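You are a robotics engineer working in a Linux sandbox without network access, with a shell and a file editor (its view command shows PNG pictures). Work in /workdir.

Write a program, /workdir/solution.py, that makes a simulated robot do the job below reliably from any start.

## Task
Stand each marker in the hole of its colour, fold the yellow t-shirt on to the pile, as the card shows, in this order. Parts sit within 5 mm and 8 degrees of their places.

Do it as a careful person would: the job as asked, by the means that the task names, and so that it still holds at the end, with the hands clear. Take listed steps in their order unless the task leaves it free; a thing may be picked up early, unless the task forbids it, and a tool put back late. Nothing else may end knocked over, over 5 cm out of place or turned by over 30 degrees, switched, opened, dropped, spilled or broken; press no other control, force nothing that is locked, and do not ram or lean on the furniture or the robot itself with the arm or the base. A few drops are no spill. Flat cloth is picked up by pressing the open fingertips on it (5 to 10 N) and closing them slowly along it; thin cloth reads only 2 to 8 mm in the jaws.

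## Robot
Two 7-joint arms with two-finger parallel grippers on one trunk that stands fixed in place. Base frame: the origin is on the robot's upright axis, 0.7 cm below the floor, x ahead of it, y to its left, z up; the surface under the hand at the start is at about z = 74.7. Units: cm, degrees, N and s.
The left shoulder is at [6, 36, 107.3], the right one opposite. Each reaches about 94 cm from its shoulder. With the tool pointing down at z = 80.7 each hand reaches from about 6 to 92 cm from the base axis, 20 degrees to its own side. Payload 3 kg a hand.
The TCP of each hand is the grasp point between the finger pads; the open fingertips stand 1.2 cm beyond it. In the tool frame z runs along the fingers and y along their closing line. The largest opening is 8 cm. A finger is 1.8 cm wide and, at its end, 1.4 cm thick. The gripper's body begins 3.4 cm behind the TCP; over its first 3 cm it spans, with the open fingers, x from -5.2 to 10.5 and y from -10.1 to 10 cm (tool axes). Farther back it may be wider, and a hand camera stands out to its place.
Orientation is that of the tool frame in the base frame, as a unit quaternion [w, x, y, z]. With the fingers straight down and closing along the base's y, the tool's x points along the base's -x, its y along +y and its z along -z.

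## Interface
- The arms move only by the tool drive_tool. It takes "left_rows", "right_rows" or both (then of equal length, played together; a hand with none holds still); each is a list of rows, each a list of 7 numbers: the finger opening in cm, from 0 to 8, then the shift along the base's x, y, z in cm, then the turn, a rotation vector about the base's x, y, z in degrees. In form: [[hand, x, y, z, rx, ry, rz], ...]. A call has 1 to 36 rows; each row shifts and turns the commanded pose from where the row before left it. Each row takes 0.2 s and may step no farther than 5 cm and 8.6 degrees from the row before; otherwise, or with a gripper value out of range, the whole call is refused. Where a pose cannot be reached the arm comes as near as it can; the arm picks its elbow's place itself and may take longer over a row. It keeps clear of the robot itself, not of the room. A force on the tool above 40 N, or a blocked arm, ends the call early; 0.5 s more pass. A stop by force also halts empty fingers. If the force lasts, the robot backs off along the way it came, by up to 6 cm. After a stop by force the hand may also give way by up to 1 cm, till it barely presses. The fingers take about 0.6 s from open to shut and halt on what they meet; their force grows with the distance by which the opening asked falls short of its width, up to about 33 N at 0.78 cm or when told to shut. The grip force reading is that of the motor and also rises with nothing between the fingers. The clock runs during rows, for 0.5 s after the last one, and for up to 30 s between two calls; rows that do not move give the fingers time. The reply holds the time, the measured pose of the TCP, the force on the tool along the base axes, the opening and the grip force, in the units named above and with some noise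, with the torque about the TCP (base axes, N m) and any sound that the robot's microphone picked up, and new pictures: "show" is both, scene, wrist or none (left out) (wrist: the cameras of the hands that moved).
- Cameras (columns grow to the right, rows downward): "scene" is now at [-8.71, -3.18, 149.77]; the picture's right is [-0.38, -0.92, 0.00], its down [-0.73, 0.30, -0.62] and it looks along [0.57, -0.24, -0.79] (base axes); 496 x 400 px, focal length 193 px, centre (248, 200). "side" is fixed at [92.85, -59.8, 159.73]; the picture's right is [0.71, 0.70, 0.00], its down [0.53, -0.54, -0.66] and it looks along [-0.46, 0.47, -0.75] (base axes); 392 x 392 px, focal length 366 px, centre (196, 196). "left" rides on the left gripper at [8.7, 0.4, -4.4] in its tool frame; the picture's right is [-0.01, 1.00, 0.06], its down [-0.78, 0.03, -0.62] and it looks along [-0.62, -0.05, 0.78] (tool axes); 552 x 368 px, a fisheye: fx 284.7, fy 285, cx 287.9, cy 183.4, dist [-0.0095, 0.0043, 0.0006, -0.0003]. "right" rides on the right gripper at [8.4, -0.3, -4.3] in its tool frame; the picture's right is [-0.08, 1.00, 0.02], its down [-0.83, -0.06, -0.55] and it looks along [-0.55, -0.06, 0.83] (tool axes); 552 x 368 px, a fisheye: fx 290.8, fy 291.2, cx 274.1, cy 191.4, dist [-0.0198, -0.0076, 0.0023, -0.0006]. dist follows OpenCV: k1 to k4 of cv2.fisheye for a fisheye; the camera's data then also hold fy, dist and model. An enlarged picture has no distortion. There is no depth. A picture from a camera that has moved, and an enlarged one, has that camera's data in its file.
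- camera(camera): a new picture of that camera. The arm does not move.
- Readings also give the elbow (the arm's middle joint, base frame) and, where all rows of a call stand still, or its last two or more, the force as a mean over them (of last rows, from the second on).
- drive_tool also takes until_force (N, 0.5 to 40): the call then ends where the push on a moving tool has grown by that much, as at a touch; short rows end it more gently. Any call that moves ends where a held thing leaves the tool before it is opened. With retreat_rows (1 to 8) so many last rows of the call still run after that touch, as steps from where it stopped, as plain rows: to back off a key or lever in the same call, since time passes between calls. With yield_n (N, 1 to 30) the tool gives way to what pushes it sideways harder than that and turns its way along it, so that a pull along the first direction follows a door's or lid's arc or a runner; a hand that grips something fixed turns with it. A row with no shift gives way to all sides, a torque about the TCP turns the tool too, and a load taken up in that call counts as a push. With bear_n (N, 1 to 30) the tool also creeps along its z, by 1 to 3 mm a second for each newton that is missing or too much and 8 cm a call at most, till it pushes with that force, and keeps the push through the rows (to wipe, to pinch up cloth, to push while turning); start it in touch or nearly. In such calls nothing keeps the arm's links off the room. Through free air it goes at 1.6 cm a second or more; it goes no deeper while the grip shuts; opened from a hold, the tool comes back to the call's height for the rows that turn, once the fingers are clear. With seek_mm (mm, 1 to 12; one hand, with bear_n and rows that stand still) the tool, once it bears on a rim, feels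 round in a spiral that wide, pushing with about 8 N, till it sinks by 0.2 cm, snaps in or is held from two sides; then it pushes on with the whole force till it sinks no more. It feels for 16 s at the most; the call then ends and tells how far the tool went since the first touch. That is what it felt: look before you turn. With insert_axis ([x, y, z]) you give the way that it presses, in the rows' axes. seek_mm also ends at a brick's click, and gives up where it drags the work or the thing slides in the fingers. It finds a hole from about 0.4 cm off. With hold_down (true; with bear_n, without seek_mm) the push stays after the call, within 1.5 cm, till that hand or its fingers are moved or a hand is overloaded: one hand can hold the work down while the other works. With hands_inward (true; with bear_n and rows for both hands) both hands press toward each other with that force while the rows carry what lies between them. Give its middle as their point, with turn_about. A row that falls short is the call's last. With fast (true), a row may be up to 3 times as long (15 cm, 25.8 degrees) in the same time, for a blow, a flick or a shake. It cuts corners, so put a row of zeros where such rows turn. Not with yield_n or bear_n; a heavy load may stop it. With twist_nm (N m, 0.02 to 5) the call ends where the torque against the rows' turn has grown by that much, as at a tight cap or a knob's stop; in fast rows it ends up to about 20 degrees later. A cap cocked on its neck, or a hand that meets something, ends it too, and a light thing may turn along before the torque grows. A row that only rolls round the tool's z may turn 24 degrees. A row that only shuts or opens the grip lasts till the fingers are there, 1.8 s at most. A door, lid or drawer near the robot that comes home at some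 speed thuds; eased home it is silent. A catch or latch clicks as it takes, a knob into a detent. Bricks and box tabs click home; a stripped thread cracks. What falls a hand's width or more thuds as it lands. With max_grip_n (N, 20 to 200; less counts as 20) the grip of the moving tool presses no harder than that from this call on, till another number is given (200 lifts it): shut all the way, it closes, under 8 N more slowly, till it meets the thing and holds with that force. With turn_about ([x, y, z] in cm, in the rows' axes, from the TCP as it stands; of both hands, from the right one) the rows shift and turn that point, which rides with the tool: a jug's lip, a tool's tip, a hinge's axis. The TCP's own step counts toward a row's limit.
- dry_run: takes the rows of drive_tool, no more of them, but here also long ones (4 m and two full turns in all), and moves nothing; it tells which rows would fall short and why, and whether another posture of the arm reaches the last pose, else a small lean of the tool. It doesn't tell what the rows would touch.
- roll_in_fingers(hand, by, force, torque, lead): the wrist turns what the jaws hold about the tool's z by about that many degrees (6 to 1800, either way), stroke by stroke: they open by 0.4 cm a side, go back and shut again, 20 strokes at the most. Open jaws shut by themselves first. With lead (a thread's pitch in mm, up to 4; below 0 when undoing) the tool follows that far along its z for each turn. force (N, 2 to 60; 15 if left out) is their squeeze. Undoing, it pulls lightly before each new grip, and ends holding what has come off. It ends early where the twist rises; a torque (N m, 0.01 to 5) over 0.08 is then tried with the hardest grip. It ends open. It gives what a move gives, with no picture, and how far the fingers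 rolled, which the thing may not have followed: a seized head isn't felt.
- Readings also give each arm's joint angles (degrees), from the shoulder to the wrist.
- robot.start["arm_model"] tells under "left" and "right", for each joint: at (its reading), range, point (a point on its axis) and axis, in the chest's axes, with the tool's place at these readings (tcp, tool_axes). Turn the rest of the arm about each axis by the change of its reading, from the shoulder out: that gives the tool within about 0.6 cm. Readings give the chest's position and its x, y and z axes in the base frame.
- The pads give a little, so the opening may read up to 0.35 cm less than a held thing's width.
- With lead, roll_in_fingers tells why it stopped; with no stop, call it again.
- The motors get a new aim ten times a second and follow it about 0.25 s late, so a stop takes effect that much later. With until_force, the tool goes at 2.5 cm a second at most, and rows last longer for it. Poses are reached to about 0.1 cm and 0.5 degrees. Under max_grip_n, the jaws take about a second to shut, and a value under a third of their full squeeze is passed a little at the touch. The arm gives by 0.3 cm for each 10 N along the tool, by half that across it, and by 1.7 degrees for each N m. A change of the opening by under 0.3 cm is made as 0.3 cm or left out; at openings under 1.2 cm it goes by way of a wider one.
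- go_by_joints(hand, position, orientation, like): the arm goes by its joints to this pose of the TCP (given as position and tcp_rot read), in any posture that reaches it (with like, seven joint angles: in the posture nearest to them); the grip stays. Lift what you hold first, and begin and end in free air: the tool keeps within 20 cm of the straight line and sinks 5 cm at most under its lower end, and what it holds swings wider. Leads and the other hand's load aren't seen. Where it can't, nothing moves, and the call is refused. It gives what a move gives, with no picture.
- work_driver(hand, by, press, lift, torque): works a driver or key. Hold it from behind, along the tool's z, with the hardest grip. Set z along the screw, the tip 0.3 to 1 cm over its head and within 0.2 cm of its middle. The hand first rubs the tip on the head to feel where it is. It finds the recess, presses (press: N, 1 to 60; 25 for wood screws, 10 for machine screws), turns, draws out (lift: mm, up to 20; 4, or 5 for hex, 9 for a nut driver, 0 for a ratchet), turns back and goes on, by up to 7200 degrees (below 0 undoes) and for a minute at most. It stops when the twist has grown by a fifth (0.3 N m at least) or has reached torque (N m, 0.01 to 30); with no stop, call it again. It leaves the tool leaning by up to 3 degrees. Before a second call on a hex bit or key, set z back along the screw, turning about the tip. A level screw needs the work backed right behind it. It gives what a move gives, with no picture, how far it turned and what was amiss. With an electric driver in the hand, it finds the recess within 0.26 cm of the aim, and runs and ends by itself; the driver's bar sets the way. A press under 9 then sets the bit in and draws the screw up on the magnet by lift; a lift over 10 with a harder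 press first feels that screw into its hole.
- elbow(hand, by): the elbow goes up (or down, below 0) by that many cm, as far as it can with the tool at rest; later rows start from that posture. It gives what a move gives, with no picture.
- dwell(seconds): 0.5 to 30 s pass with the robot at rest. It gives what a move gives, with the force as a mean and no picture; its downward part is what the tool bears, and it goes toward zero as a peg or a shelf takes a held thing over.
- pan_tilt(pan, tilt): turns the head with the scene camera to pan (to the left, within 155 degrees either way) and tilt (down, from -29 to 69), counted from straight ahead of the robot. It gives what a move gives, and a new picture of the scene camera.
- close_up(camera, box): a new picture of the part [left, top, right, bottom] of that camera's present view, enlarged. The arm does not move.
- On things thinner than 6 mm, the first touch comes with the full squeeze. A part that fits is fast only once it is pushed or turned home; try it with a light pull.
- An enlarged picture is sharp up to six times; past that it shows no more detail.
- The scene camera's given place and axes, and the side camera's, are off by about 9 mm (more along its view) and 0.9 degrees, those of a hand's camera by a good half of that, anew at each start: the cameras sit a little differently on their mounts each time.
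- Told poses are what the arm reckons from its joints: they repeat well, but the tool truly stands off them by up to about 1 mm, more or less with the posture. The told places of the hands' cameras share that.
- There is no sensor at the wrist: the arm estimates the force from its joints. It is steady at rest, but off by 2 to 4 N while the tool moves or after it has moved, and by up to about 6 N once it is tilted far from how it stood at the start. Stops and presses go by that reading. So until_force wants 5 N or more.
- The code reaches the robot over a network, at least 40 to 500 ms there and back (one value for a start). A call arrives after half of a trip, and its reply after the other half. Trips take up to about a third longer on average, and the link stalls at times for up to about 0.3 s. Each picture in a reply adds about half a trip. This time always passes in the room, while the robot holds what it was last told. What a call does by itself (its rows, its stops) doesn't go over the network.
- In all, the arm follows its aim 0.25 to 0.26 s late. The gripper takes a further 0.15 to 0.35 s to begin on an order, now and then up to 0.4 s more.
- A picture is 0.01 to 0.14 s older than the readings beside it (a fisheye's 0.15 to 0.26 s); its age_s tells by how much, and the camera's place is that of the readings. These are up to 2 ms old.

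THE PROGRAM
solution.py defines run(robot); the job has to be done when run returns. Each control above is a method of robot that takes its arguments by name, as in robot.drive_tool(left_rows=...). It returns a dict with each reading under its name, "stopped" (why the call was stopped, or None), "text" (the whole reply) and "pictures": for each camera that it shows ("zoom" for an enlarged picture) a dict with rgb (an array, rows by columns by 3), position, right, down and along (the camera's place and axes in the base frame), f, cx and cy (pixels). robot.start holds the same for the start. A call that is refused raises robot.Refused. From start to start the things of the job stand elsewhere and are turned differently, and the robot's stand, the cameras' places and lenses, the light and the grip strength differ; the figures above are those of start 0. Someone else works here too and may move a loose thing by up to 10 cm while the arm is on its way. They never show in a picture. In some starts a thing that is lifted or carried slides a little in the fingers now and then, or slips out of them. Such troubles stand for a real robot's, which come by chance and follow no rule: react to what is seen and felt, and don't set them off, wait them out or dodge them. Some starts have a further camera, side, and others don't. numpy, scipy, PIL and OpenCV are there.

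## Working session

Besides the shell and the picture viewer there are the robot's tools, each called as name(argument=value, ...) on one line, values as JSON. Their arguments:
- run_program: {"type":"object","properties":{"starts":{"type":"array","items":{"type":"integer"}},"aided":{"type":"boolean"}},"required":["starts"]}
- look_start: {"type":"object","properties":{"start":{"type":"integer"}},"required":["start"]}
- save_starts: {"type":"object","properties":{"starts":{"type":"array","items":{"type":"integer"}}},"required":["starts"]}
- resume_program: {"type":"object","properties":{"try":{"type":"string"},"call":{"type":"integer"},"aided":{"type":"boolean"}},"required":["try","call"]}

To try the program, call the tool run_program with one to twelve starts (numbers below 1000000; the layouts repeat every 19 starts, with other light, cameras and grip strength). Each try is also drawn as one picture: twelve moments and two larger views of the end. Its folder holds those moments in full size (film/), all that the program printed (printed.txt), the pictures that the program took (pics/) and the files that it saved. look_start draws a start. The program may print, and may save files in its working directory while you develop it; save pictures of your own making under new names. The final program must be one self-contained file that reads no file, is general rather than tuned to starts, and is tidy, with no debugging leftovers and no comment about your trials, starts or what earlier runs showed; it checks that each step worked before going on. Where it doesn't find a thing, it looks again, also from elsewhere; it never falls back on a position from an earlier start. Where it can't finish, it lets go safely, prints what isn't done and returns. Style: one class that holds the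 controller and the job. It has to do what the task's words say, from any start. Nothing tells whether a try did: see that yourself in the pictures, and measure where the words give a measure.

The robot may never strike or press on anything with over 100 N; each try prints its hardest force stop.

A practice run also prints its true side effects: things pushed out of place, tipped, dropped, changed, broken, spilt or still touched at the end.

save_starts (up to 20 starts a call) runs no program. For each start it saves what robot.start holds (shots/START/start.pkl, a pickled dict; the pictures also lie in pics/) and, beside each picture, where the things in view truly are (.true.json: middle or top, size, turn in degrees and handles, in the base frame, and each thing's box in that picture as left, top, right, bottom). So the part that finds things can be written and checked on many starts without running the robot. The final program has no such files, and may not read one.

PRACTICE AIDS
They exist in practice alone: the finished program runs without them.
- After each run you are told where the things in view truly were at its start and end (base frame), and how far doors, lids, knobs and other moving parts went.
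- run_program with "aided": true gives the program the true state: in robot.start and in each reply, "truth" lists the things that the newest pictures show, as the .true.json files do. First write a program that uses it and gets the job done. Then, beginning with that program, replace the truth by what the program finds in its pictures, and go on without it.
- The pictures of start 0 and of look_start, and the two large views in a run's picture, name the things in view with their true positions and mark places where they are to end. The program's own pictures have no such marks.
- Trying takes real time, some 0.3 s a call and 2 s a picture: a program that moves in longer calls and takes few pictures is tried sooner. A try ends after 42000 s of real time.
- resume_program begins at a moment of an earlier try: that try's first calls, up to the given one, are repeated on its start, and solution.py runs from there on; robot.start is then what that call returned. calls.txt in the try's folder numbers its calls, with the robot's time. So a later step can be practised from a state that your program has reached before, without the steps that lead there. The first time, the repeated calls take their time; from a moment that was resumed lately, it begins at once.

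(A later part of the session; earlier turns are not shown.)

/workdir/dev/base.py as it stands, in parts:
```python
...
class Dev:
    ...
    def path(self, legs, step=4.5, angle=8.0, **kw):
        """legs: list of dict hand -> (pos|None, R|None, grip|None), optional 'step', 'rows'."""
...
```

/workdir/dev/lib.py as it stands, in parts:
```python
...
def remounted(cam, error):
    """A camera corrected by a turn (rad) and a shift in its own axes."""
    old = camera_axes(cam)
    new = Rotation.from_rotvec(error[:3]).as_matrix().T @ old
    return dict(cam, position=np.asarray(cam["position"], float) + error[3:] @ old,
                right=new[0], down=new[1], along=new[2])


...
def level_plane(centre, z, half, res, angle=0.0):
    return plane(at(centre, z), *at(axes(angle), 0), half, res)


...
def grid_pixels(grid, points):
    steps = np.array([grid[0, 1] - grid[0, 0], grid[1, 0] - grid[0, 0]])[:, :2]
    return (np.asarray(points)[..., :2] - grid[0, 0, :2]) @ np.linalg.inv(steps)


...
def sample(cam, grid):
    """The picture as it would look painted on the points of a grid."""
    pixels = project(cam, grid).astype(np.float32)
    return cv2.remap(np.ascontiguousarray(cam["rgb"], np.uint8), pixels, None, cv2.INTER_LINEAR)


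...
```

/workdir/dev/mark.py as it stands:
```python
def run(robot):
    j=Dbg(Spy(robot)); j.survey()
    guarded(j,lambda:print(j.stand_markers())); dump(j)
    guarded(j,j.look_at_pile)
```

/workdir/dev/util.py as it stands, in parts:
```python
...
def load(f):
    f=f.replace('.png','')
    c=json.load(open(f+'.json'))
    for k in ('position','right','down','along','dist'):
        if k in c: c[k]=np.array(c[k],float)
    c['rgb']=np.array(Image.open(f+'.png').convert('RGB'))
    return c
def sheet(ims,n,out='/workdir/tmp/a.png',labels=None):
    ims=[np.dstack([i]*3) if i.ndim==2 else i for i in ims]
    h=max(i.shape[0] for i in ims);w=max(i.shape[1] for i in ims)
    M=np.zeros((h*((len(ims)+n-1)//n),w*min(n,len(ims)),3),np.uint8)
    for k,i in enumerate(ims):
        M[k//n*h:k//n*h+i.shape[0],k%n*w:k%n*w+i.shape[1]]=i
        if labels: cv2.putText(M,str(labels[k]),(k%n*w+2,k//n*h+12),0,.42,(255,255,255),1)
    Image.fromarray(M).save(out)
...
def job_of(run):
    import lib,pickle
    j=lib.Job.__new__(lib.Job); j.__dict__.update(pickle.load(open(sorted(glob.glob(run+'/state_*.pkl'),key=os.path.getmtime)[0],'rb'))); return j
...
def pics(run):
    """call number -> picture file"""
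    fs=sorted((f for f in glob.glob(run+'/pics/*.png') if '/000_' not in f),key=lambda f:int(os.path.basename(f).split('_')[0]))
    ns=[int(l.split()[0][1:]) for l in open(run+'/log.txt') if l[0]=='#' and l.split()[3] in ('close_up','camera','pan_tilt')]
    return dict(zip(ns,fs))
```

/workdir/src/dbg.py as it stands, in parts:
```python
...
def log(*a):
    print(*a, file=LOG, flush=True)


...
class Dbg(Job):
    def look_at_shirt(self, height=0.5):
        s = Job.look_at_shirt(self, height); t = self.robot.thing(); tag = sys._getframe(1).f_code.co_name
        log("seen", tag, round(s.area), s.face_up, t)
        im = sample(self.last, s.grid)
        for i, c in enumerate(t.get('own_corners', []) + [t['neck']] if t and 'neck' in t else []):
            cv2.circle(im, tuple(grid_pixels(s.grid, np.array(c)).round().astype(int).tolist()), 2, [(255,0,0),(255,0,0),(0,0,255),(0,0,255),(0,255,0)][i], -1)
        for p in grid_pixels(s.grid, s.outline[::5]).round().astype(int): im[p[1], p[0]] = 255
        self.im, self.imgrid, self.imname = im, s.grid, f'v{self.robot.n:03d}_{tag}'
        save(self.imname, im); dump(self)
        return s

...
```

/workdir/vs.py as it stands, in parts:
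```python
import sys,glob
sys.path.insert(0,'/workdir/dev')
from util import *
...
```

View /workdir/tmp/a.png

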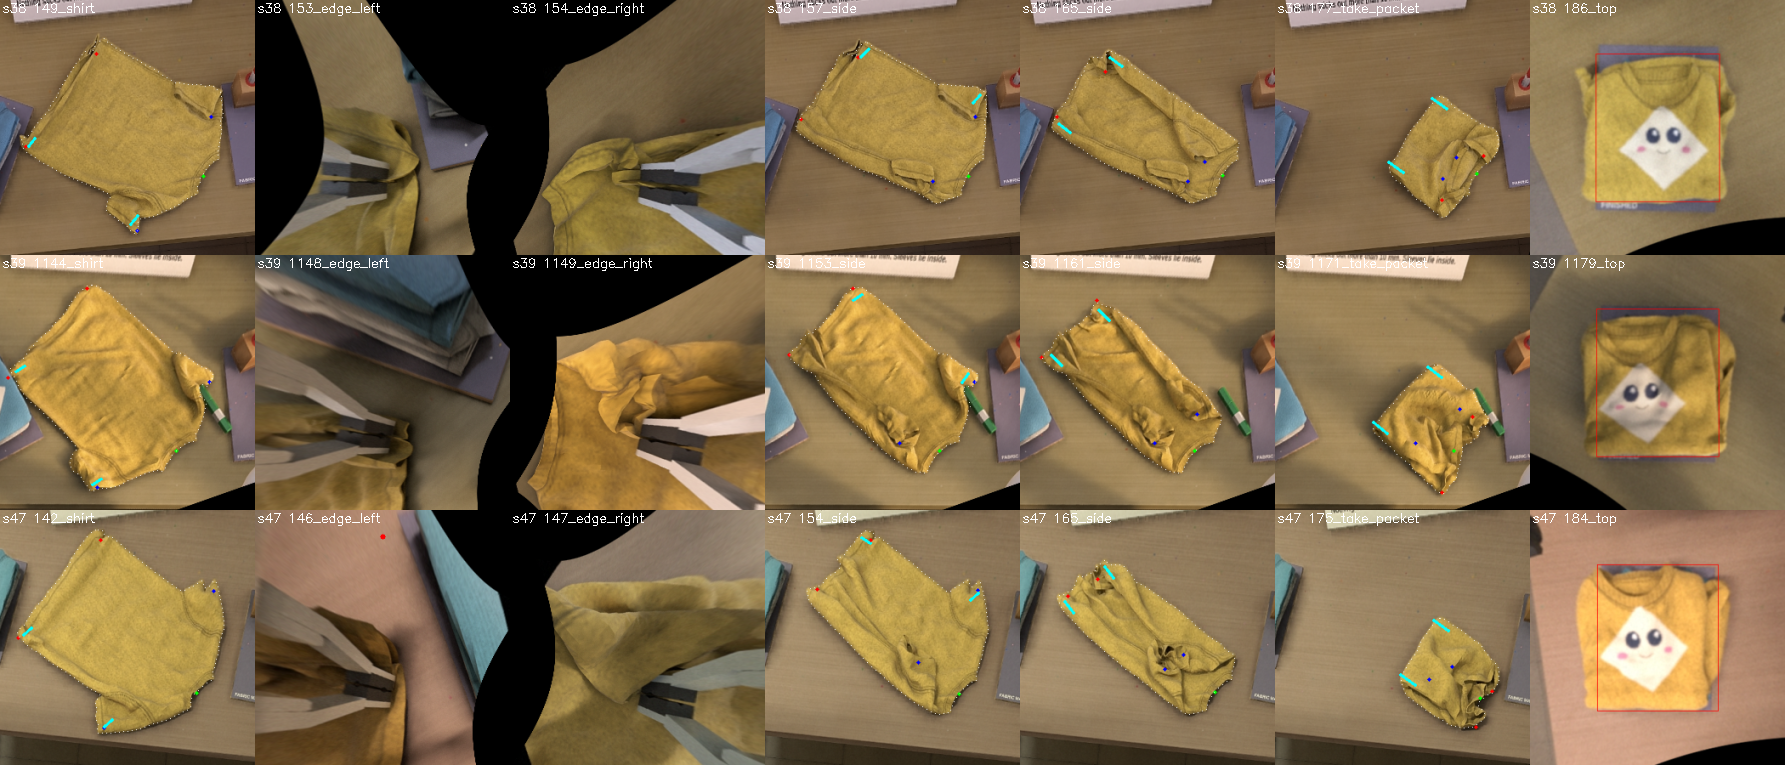

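```bash
cd /workdir && cat > vb.py <<'E'
# vb.py res ncol run... : the folding stages in the body's frame
import sys; sys.path.insert(0,'/workdir/dev')
from util import *; from lib import *; import re
res=float(sys.argv[1]); ims=[];L=[]; per=int(sys.argv[2])
for r in sys.argv[3:]:
    j=job_of(r); P=pics(r); n=0; seen=[]; body=None; want=False
    for l in open(r+'/log.txt'):
        if l[0]=='#': n=int(l.split()[0][1:])
        elif l.startswith('seen'):
            tag=l.split()[1]; t=eval(l[l.index('{'):]) if '{' in l else None
            if tag.startswith('spread'): seen=[]; want=True
            seen.append((n,tag,t))
        elif l.startswith('box') and want: body=[float(x) for x in re.findall(r'-?[0-9.]+',l)]; want=False
    if not body: continue
    for k,(n,tag,t) in enumerate((seen+[(0,0,0)]*9)[:per]):
        g=level_plane(body[:2],j.table+.8,(25,22 if k<2 else 15),res,body[2])
        if not n: ims.append(np.zeros(g.shape,np.uint8)); continue
        im=sample(remounted(load(P[n]),j.mount['scene']),g); im=np.clip(im*(115/im.mean()),0,255).astype(np.uint8); w=im.shape[1]
        for y in (-9.15,0,9.15): im[::4,int(w/2-y/res)]=(255,0,0)
        for i,c in enumerate(t['own_corners']+[t['neck']] if t else []): cv2.circle(im,grid_pixels(g,np.array(c)).round().astype(int).tolist(),2,[(255,0,0),(255,0,0),(0,0,255),(0,0,255),(0,255,0)][i],-1)
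        cv2.putText(im,f"{r.split('start')[1]} {n}",(2,12),0,.42,(255,255,255),1); ims.append(im)
rows=[np.hstack(ims[i:i+per]) for i in range(0,len(ims),per)]; sheet(rows,max(1,2000//rows[0].shape[1]))
E
python3 vb.py 0.14 4 runs/025_start{38,39,44,47}
```

```text
(no output)
```

View /workdir/tmp/a.png

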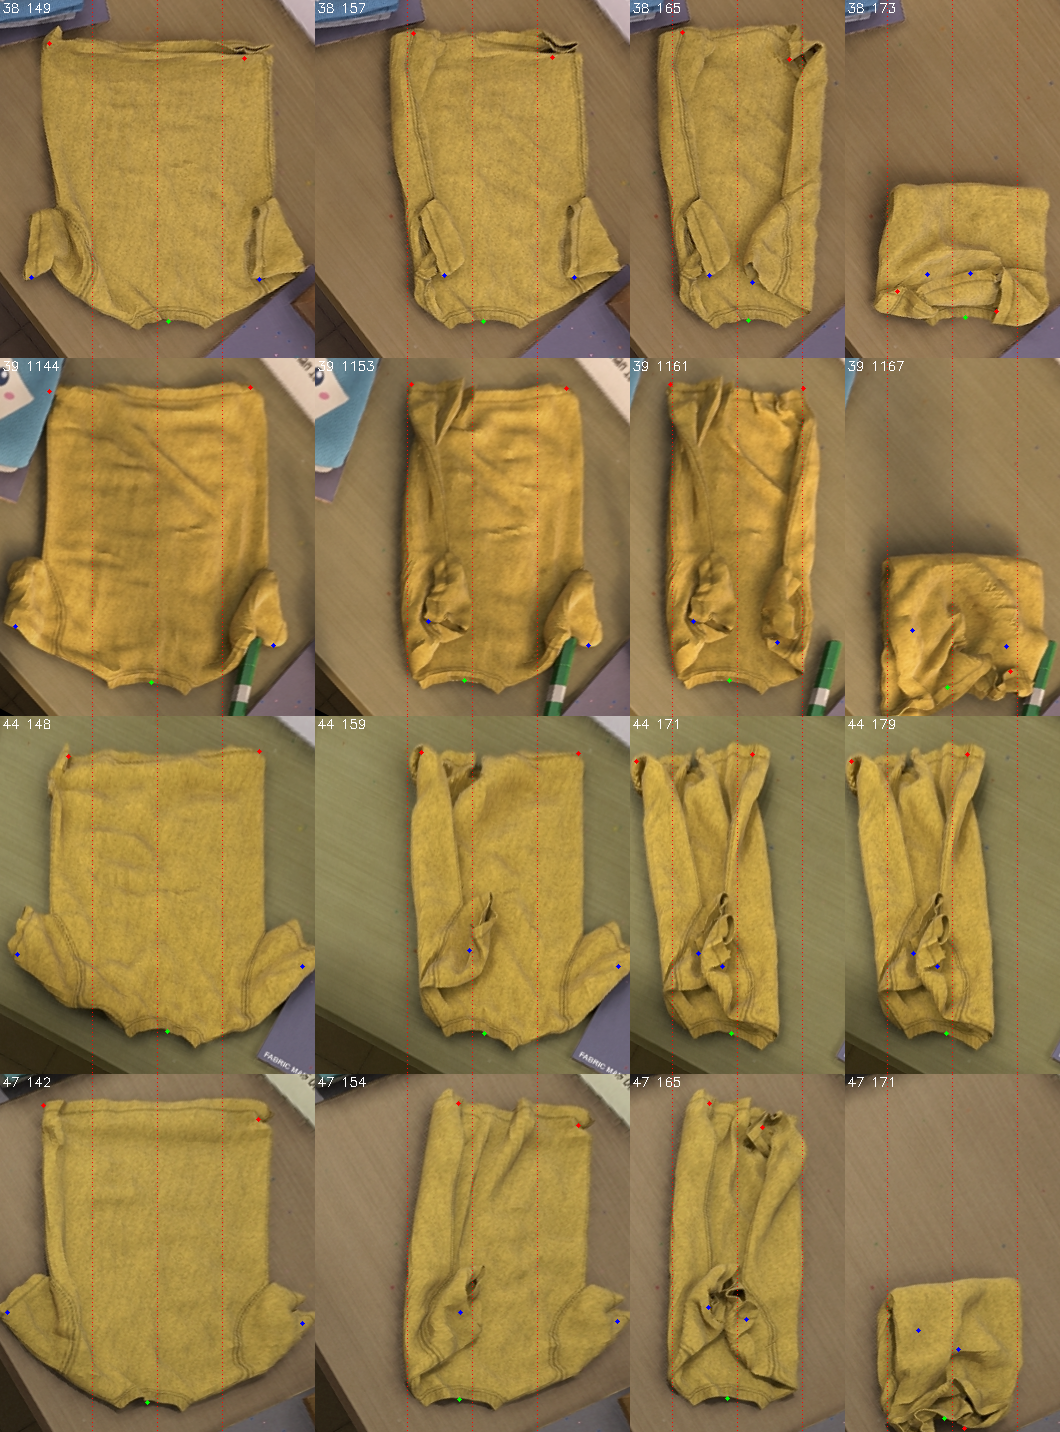

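```bash
cd /workdir && cat blob.py; grep -E "^#(14[0-3]) " runs/025_start47/log.txt | cut -c1-100; sed -n 140,152p runs/025_start47/calls.txt | tr '\n' ';'; for s in 38 39 44 47; do grep -E "^(pinch|edge)" runs/025_start$s/log.txt | tail -14 | sed -E "s/\{.*\}//" | tr '\n' ';'; echo; done; for s in 38 44 47; do grep -m1 "pinch<fold_side" runs/025_start$s/log.txt | cut -c1-40; done
```

```text
import sys,pickle,zlib,base64,glob
sys.path.insert(0,'/workdir/dev')
from util import load
d=pickle.load(open(sys.argv[1],'rb'))
d.pop('views',None)
if 'side' not in d:
    try: d['side']=load(sys.argv[1].rsplit('/',1)[0]+'/pics/000_side')
    except Exception: pass
print('BLOB=',repr(base64.b85encode(zlib.compress(pickle.dumps(d))).decode()))
#140 t=348.2 real=1449 drive_tool let_go<lay_out<spread_by_hem l[55.52, 14.47, 92.75] F[-0.3, -2.3, 
#141 t=353.1 real=1453 drive_tool travel<park<let_go l[30.01, 48.09, 119.61] F[1.1, -1.3, -1.0] gap8
#142 t=353.1 real=1453 close_up head_picture<head_picture<look_at_shirt 
#143 t=359.4 real=1469 drive_tool travel<pinch<pinch l[57.65, 16.11, 74.74] F[-1.3, 1.5, 9.1] gap2.6
140 348.2 s drive_tool;141 353.1 s drive_tool;142 353.2 s close_up;143 359.4 s drive_tool;144 362.5 s drive_tool;145 365.1 s drive_tool;146 365.3 s camera;147 365.5 s camera;148 366.7 s drive_tool;149 366.8 s camera;150 367.1 s camera;151 368.2 s drive_tool;152 370.9 s drive_tool;pinch True  [0.41];pinch True  [0.69];pinch True  [0.35, 0.3];pinch True  [0.39, 0.46];pinch True  [0.32, 0.48];edge left None;edge right None;pinch True  [0.18, 0.41];edge left None;edge right None;pinch True  [0.3, 0.53];pinch True  [0.71, 0.76];
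pinch True  [0.63];pinch True  [0.4];pinch True  [0.46];pinch True  [0.1, 0.46];pinch True  [0.46, 0.4];pinch True  [0.43, 0.13];pinch True  [0.43, 0.2];edge left None;edge right None;pinch True  [0.17, 0.36];edge left None;edge right None;pinch True  [0.43, 0.46];pinch True  [0.79, 0.73];
pinch True  [0.4, 0.4];pinch True  [0.32, 0.4];edge left 3.799999999999999;edge right 10.0;edge left None;edge right 6.5;pinch True  [0.32, 0.36];edge left 13.0;edge right 13.0;edge left 13.3;edge right 12.9;pinch False  [8.0, 8.0];pinch False  [8.0, 7.76];pinch False  [8.0, 7.76];
pinch True  [0.16, 0.21];pinch True  [0.25, 0.48];pinch True  [0.21, 0.18];edge left 14.5;edge right None;edge left 14.5;edge right None;pinch True  [0.41, 0.48];edge left None;edge right 14.5;edge left None;edge right None;pinch True  [0.39, 0.39];pinch True  [0.81, 0.67];
#151 t=417.2 real=1417 drive_tool pinch<
#150 t=365.8 real=1447 drive_tool pinch<
#144 t=362.5 real=1504 drive_tool pinch<
```

```bash
cd /workdir && wc -l src/*.py dev/*.py && cat mk.sh && cat src/p0.py src/p1.py
```

```text
   119 src/dbg.py
   261 src/p0.py
   188 src/p1.py
   275 src/p2.py
   274 src/p3.py
   372 src/p4.py
   153 src/p5.py
   144 dev/base.py
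   135 dev/e1.py
    30 dev/e2.py
    10 dev/e3.py
    91 dev/e4.py
    23 dev/e5.py
    16 dev/e6.py
     8 dev/ed.py
    21 dev/fake.py
     4 dev/full.py
    25 dev/kin.py
  1520 dev/lib.py
     4 dev/mark.py
    30 dev/rehearse.py
    16 dev/t1.py
     5 dev/t10.py
     4 dev/t11.py
    21 dev/t2.py
     9 dev/t3.py
     6 dev/t4.py
    11 dev/t5.py
    26 dev/t6.py
    16 dev/t7.py
     7 dev/t8.py
    10 dev/t9.py
    44 dev/util.py
  3878 total
#!/bin/bash
cd /workdir; cat src/p0.py src/p1.py src/p2.py src/p3.py src/p4.py src/p5.py > dev/lib.py; cat dev/lib.py src/dbg.py > solution.py; cat >> solution.py; python3 -m py_compile solution.py
"""Stands three markers in their stand, then folds a t-shirt on to a pile.

Lengths are in cm and angles in degrees, in the robot's base frame. A hand's
pose is the vector (x, y, z, yaw, tilt, roll, finger opening); with all three
angles zero the fingers point down and close along y.
"""
from types import SimpleNamespace

import cv2
import numpy as np
from scipy import ndimage, optimize
from scipy.spatial.transform import Rotation

HANDS = ("left", "right")
SIDE = {"left": 1, "right": -1}
COLOURS = ("red", "green", "blue")
UP = np.array([0.0, 0.0, 1.0])
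TIP = 1.2                                # from the TCP to the fingertips
HAND_CAMERA = np.array([8.5, 0.0, -4.3])  # in the tool frame
PILE_HEIGHT = 4.6                        # with its board
MARKER_TILT = 30                         # lean of the hand that takes a marker


# ---------------------------------------------------------------- geometry

def unit(v):
    v = np.asarray(v, float)
    return v / (np.linalg.norm(v, axis=-1, keepdims=True) + 1e-12)


def norm(v):
    return np.linalg.norm(v, axis=-1)


def heading(angle):
    return np.array([np.cos(np.radians(angle)), np.sin(np.radians(angle))])


def bearing(v):
    return float(np.degrees(np.arctan2(v[1], v[0])))


def axes(angle):
    """Rows: the direction of that angle and the direction to its left."""
    return np.array([heading(angle), heading(angle + 90)])


def near(angle, wanted, period=360):
    """The equivalent of an angle that lies nearest to the wanted one."""
    return wanted + (angle - wanted + period / 2) % period - period / 2


def excess(value, limit):
    return np.maximum(value - limit, 0)


def at(xy, z):
    xy = np.asarray(xy, float)[..., :2]
    return np.concatenate([xy, np.full(xy.shape[:-1] + (1,), z)], -1)


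def pose(point, yaw=0.0, tilt=0.0, roll=0.0, grip=0.0):
    return np.array([*point, yaw, tilt, roll, grip], float)


def tool_axes(angles):
    turn = Rotation.from_euler("ZYX", angles, degrees=True)
    return turn.as_matrix() * [-1, 1, -1]


def box_points(along, across, step=1.0):
    a = np.linspace(*along, int(np.ptp(along) / step) + 2)
    b = np.linspace(*across, int(np.ptp(across) / step) + 2)
    return np.stack(np.meshgrid(a, b), -1).reshape(-1, 2)


# ----------------------------------------------------------------- cameras

def camera_axes(cam):
    return np.array([cam["right"], cam["down"], cam["along"]], float)


def fisheye_factor(cam, angle):
    return 1 + sum(k * angle ** (2 * i + 2) for i, k in enumerate(cam["dist"]))


def project(cam, points):
    local = (np.asarray(points, float) - cam["position"]) @ camera_axes(cam).T
    x, y, z = np.moveaxis(local, -1, 0)
    if cam.get("model") == "fisheye":
        radius = np.hypot(x, y) + 1e-9
        angle = np.arctan2(radius, z)
        scale = angle * fisheye_factor(cam, angle) / radius
    else:
        scale = 1 / np.maximum(z, 1e-3)
    return np.stack([cam["cx"] - 0.5 + cam["f"] * x * scale,
                     cam["cy"] - 0.5 + cam.get("fy", cam["f"]) * y * scale], -1)


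def rays(cam, pixels):
    pixels = np.asarray(pixels, float)
    x = (pixels[..., 0] + 0.5 - cam["cx"]) / cam["f"]
    y = (pixels[..., 1] + 0.5 - cam["cy"]) / cam.get("fy", cam["f"])
    z = np.ones_like(x)
    if cam.get("model") == "fisheye":
        angle = radius = np.hypot(x, y) + 1e-9
        for _ in range(6):
            angle = radius / fisheye_factor(cam, angle)
        x, y, z = x * np.sin(angle) / radius, y * np.sin(angle) / radius, np.cos(angle)
    return unit(np.stack([x, y, z], -1) @ camera_axes(cam))


def to_height(cam, points, z):
    """Slides points along their lines of sight to the height z."""
    sight = np.asarray(points, float) - cam["position"]
    return cam["position"] + sight * ((z - cam["position"][2]) / sight[..., 2])[..., None]


def remounted(cam, error):
    """A camera corrected by a turn (rad) and a shift in its own axes."""
    old = camera_axes(cam)
    new = Rotation.from_rotvec(error[:3]).as_matrix().T @ old
    return dict(cam, position=np.asarray(cam["position"], float) + error[3:] @ old,
                right=new[0], down=new[1], along=new[2])


def triangulate(cams, pixels, seen):
    """Points nearest to their rays, and the angles by which the rays miss."""
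    origin = np.array([c["position"] for c in cams])[:, None]
    sight = np.array([rays(c, p) for c, p in zip(cams, pixels)])
    across = (np.eye(3) - sight[..., None] * sight[..., None, :]) * seen[..., None, None]
    points = np.linalg.solve(across.sum(0), (across @ origin[..., None]).sum(0))[..., 0]
    miss = (across @ unit(points - origin)[..., None])[..., 0]
    return points, miss


# ---------------------------------------------------------------- pictures

def plane(centre, up, left, half, res):
    """A grid of points on a plane, laid out like a picture."""
    a = np.arange(half[0], -half[0], -res)[:, None, None]
    b = np.arange(half[1], -half[1], -res)[None, :, None]
    return np.asarray(centre, float) + a * np.asarray(up) + b * np.asarray(left)


def level_plane(centre, z, half, res, angle=0.0):
    return plane(at(centre, z), *at(axes(angle), 0), half, res)


def grid_points(grid, pixels):
    steps = np.array([grid[0, 1] - grid[0, 0], grid[1, 0] - grid[0, 0]])
    return grid[0, 0] + np.asarray(pixels, float) @ steps


def grid_pixels(grid, points):
    steps = np.array([grid[0, 1] - grid[0, 0], grid[1, 0] - grid[0, 0]])[:, :2]
    return (np.asarray(points)[..., :2] - grid[0, 0, :2]) @ np.linalg.inv(steps)


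def grid_values(grid, image, points):
    columns, rows = np.moveaxis(grid_pixels(grid, points), -1, 0)
    return ndimage.map_coordinates(np.asarray(image, float), [rows, columns], order=1, mode="nearest")


def sample(cam, grid):
    """The picture as it would look painted on the points of a grid."""
    pixels = project(cam, grid).astype(np.float32)
    return cv2.remap(np.ascontiguousarray(cam["rgb"], np.uint8), pixels, None, cv2.INTER_LINEAR)


def log_colours(image, blur=1.0):
    smooth = cv2.GaussianBlur(image.astype(np.float32), (0, 0), blur)
    return np.moveaxis(np.log(smooth + 4), -1, 0)


def yellowness(image):
    r, g, b = log_colours(image)
    return (r + g) / 2 - b, r - g


def colour_mask(image, colour):
    """Where a marker's colour is at least half as strong as at its strongest."""
    r, g, b = log_colours(image, 0.7)
    score, plain, least = {
        "red": (np.minimum(r - g, r - b) - 0.3 * np.maximum(g - b, 0), 0.15, 0.38),
        "green": (np.minimum(g - r, g - b), -0.08, 0.07),
        "blue": (np.minimum(b - r, 1.5 * (b - g)), 0.05, 0.2)}[colour]
    strongest = cv2.erode(score, np.ones((5, 5), np.uint8)).max()
    return (score > max(least, plain + 0.45 * (strongest - plain))) & (image.max(-1) > 18)


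def blobs(mask, least=1):
    """The connected parts of a mask, the largest first."""
    labels, _ = ndimage.label(mask)
    sizes = np.bincount(labels.ravel())[1:]
    return [labels == i + 1 for i in np.argsort(-sizes)[:12] if sizes[i] >= least]


def morph(mask, operation, radius):
    disc = cv2.getStructuringElement(cv2.MORPH_ELLIPSE, (2 * radius + 1,) * 2)
    return cv2.morphologyEx(mask.astype(np.uint8), operation, disc) > 0


def hull_of(mask):
    hull = cv2.convexHull(np.argwhere(mask)[:, ::-1].astype(np.int32))
    return cv2.fillConvexPoly(np.zeros(mask.shape, np.uint8), hull, 1) > 0


def signed_distance(mask, res):
    """The distance to a mask's edge, positive inside it."""
    inside = cv2.distanceTransform(mask.astype(np.uint8), cv2.DIST_L2, 5)
    outside = cv2.distanceTransform((~mask).astype(np.uint8), cv2.DIST_L2, 5)
    return np.clip(np.where(mask, inside - 0.5, 0.5 - outside) * res, -200, 200)


def track_features(cams, grid, patch=11, reach=34):
    """Pixels at which several pictures show the same spots near a plane."""
    views = []
    for cam in cams:
        grey = log_colours(sample(cam, grid), 1.2).mean(0)
        views.append(grey - cv2.GaussianBlur(grey, (0, 0), 10))
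    edge = patch + reach
    inner = np.zeros(views[0].shape, np.uint8)
    inner[edge:-edge, edge:-edge] = 1
    spots = cv2.goodFeaturesToTrack(views[0], 90, 0.004, 11, mask=inner, blockSize=7)
    spots = np.zeros((0, 2), int) if spots is None else spots[:, 0].astype(int)
    found = np.tile(spots.astype(float), (len(cams), 1, 1))
    seen = np.zeros(found.shape[:2])
    seen[0] = 1
    for n, (x, y) in enumerate(spots):
        template = views[0][y - patch:y + patch + 1, x - patch:x + patch + 1]
        for k in range(1, len(cams)):
            window = views[k][y - edge:y + edge + 1, x - edge:x + edge + 1]
            score = cv2.matchTemplate(window, template, cv2.TM_CCOEFF_NORMED)
            _, best, _, (u, v) = cv2.minMaxLoc(score[1:-1, 1:-1])
            lines = np.array([score[v + 1, u:u + 3], score[v:v + 3, u + 1]])
            fine = lines @ [0.5, 0, -0.5] / np.minimum(lines @ [1, -2, 1], -1e-6)
            found[k, n] += np.array([u, v]) + 1 - reach + np.clip(fine, -1, 1)
            seen[k, n] = best > 0.86
    keep = seen.sum(0) >= 3
    pixels = np.array([project(c, grid_points(grid, f)) for c, f in zip(cams, found)])
    return pixels[:, keep], seen[:, keep]


def bar_of(grid, mask):
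    """A marker among the blobs of its colour: its foot and its cap end.

    The white band splits it into a long part (the cap) and a short one.
    """
    cell = norm(grid[0, 1] - grid[0, 0]) ** 2
    parts = [grid[b] for b in blobs(morph(mask, cv2.MORPH_CLOSE, 2), 1.0 / cell)]
    for i, cap in enumerate(parts):
        for foot in parts[i + 1:]:
            both = np.concatenate([cap, foot])
            middle = both.mean(0)
            _, spread, directions = np.linalg.svd(both - middle, full_matrices=False)
            axis = directions[0] * np.sign(directions[0] @ (cap.mean(0) - middle))
            low, high = np.percentile((both - middle) @ axis, [0.3, 99.7])
            if 8 < high - low < 15.5 and spread[1] / np.sqrt(len(both)) < 0.75:
                return np.array([middle + low * axis, middle + high * axis])
    return None


# ------------------------------------------------------------------- reach

def shoulder(hand):
    return np.array([6.0, 36.0 * SIDE[hand], 107.3])


def stretch_of(hand, points, fingers=-UP):
    """How far the wrist is from the shoulder when the fingers point that way."""
    arm = np.asarray(points) - 21.0 * fingers - shoulder(hand)
    along = arm @ fingers
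    return np.hypot(along, np.sqrt(np.maximum(norm(arm) ** 2 - along ** 2, 0)) - 8.8)


def reaching(hand, goal):
    """The goal, leaning out or in no more than the arm needs to reach it."""
    hinge = unit(np.cross(goal[:3] - shoulder(hand), UP))
    leans = np.arange(-44, 58, 2)
    turns = (Rotation.from_rotvec(np.outer(leans, hinge), degrees=True)
             * Rotation.from_euler("ZYX", goal[3:6], degrees=True))
    stretch = np.array([stretch_of(hand, goal[:3], fingers) for fingers in turns.apply(-UP)])
    cost = np.abs(leans) + 40 * (excess(stretch, 69) + excess(28, stretch))
    yaw, tilt, roll = turns[int(cost.argmin())].as_euler("ZYX", degrees=True)
    return pose(goal[:3], near(yaw, goal[3]), tilt, roll, goal[6])


def easy_yaw(hand, point):
    """The yaw at which the wrist is in the middle of its range."""
    return bearing(point[:2] - shoulder(hand)[:2]) - 45 * SIDE[hand]


def crowding(hand, own, other):
    """By how much the other hand stands too close beside this hand's forearm."""
    out = unit(own - shoulder(hand)[:2])
    behind = ((own - other) * out).sum(-1)
    beside = SIDE[hand] * ((own - other) * out[..., ::-1] * [-1, 1]).sum(-1)
    return (behind > 0) * excess(8 + 0.25 * behind, beside)


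def lean_apart(width):
    """The tilt that keeps two hands clear of each other when their fingers are that far apart."""
    return -1.4 * excess(23, width)


def abreast(middle, facing, width):
    """Where two hands are that stand side by side."""
    return {h: middle[:2] + SIDE[h] * width / 2 * heading(facing + 90) for h in HANDS}


# Points on the underside of a hand, in the tool frame: fingers, body, cable and camera.
HAND_SHAPE = np.vstack([
    at(box_points((-0.9, 0.9), (-1.5, 1.5), 4), TIP), at(box_points((-3.3, 3.3), (-10.1, 10.1), 3), -3.4),
    at(box_points((-5.2, -5), (-7, 7), 3), -4), at(box_points((5, 10.5), (-2.5, 2.5), 3), -3.4)])


# ------------------------------------------------------- the shirt's shape

# Half of the flat shirt, as (toward the collar, to the left) from its middle.
HEM, ARMPIT, CUFF_LOW, CUFF_TOP, SHOULDER, NECK = HALF_SHIRT = np.array([
    [-21.2, 15.2], [3.7, 15.4], [3.9, 19.7], [9.2, 23.4], [17.2, 13.2], [21.0, 5.0]])
SHIRT = np.vstack([HALF_SHIRT, HALF_SHIRT[::-1] * [1, -1]])


def placed(lay, points):
    """Where points of the flat shirt lie.

    A lay is (x, y, angle, scale, way, limit): what is farther than limit from
    the shirt's middle in the direction way is folded back.
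    """
    way = heading(lay[4])
    points = points - 2 * np.maximum(points @ way - lay[5], 0)[..., None] * way
    return lay[:2] + lay[3] * points @ axes(lay[2])


def flaps(lay):
    """The outlines of the parts on either side of a lay's fold."""
    beyond = SHIRT @ heading(lay[4]) - lay[5]
    parts = [], []
    for i in range(len(SHIRT)):
        if (beyond[i - 1] > 0) != (beyond[i] > 0):
            cut = SHIRT[i] + (SHIRT[i - 1] - SHIRT[i]) * beyond[i] / (beyond[i] - beyond[i - 1])
            for part in parts:
                part.append(cut)
        parts[int(beyond[i] > 0)].append(SHIRT[i])
    return [placed(lay, np.array(part)) for part in parts if part]


def painted(outlines, centre, res):
    image = np.zeros((int(72 / res),) * 2, np.uint8)
    for outline in outlines:
        corners = np.round((outline - centre + 36) / res * 16).astype(np.int32)
        cv2.fillPoly(image, [corners], 1, shift=4)
    return image


def centroid(image, res):
    return np.argwhere(image).mean(0)[::-1] * res - 36


def outline_of(grid, mask):
    contours, _ = cv2.findContours(mask.astype(np.uint8), cv2.RETR_EXTERNAL, cv2.CHAIN_APPROX_NONE)
    return grid_points(grid, max(contours, key=cv2.contourArea)[:, 0])[:, :2]


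def fit_lay(outline, folded):
    """The lay that best fills an outline, and the share by which they agree."""
    centre = centroid(painted([outline], outline.mean(0), 0.5), 0.5) + outline.mean(0)
    folds = [(way, limit) for way in range(0, 360, 6) for limit in np.arange(0, 19, 1.5)]
    lays = [np.array([0, 0, 0, 1, *fold], float) for fold in (folds if folded else [(0, 99)])]
    for lay in lays:
        lay[:2] = -centroid(painted(flaps(lay), 0, 1.0), 1.0)
    angles = np.arange(-180, 180, 5)
    shapes = np.array([painted(flaps(lay), 0, 1.0).ravel() for lay in lays], np.float32)
    views = np.array([painted([(outline - centre) @ axes(a).T], 0, 1.0).ravel() for a in angles], np.float32)
    common = shapes @ views.T
    share = common / (shapes.sum(1)[:, None] + views.sum(1) - common)
    seen = painted([outline], centre, 0.25)

    def misfit(lay):
        shape = painted(flaps(lay), centre, 0.25)
        return cv2.countNonZero(shape ^ seen) / cv2.countNonZero(shape | seen) + 3 * (lay[3] - 1) ** 2

    fits = []
    for _ in range(4 if folded else 2):
        i, k = np.unravel_index(share.argmax(), share.shape)
        share[:, np.abs(near(angles - angles[k], 0)) < 20] = 0
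        lay = np.array([*(centre + lays[i][:2] @ axes(angles[k])), angles[k], *lays[i][3:]])
        for size in (1.0, 0.5):
            simplex = lay + size * np.vstack([np.zeros(6), np.diag([1, 1, 3, 0.03, 4, 1])])
            lay = optimize.minimize(misfit, lay, method="Nelder-Mead",
                                    options={"initial_simplex": simplex, "maxfev": 160}).x
        fits.append((lay, 1 - misfit(lay)))
    return max(fits, key=lambda fit: fit[1])


def corner_of(outline, lay, corner, side):
    """Where a corner of the shirt really is, given where the lay expects it."""
    i = int(norm(SHIRT - corner * [1, side]).argmin())
    outward = unit(unit(SHIRT[i] - SHIRT[i - 1]) + unit(SHIRT[i] - SHIRT[(i + 1) % len(SHIRT)]))
    expected, beyond = placed(lay, np.array([SHIRT[i], SHIRT[i] + 0.1 * outward]))
    score = outline @ unit(beyond - expected) - 2 * np.maximum(norm(outline - expected) - 4.5, 0)
    return outline[score > score.max() - 0.25].mean(0)


def seated(grid, mask, point, closing, opening, margin=0.1):
    """The spot nearest to point at which both fingertips stand on the cloth."""
    depth = signed_distance(mask, norm(grid[0, 1] - grid[0, 0]))
    spots = point + box_points((-8, 8), (-8, 8), 0.2)
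    tips = box_points((-1, 1), (-1, 1), 2) * [opening / 2 + 0.7, 0.9] @ axes(closing)
    lack = margin - grid_values(grid, depth, spots[:, None] + tips).min(1)
    return spots[(norm(spots - point) + 20 * lack.clip(0)).argmin()]


def corners_in_sight(outline, lay, corner):
    """A corner and its twin, if both lie on the outline and well apart."""
    found = [corner_of(outline, lay, corner, side) for side in (1, -1)]
    expected = placed(lay, corner * np.array([[1, 1], [1, -1]]))
    close = all(norm(outline - e).min() < 3 and norm(f - e) < 6.5 for f, e in zip(found, expected))
    return found if close and norm(found[0] - found[1]) > 1.55 * corner[1] else None


def box_around(outline, facing, part=(0.16, 0.84)):
    """The rectangle, turned by about facing, whose sides follow that part of an outline's length."""
    def sides(angle):
        along, across = (outline @ axes(angle).T).T
        share = (along - along.min()) / np.ptp(along)
        inner = (part[0] < share) & (share < part[1])
        return along, across[inner & (across > across.mean())], across[inner & (across < across.mean())]

    angle = min(facing + np.arange(-25, 25, 0.5), key=lambda a: sum(side.var() for side in sides(a)[1:]))
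    along, left, right = sides(angle)
    middle = np.array([along.min() + along.max(), np.median(left) + np.median(right)]) / 2
    return SimpleNamespace(middle=middle @ axes(angle), angle=angle, length=np.ptp(along),
                           width=np.median(left) - np.median(right))


def turned_in(seen, body):
    """By how much the spread shirt falls short of its full shape, the sleeves aside."""
    half = np.array([[1.2, 4.5], [5.5, 11.5], [14, 14], [24, 13.7], [32, 13.7], [38.5, 12.5], [39.5, 0]])
    points = body.middle + (np.vstack([half, half * [1, -1]]) - [body.length / 2, 0]) @ axes(body.angle)
    return -grid_values(seen.grid, signed_distance(seen.mask, 0.2), points).min()


def end_corners(outline, facing):
    """The corners of an outline's far end, by the hand on whose side they lie."""
    scores = {h: outline @ ([1, SIDE[h]] @ axes(facing)) for h in HANDS}
    return {h: outline[score > score.max() - 0.3].mean(0) for h, score in scores.items()}
```

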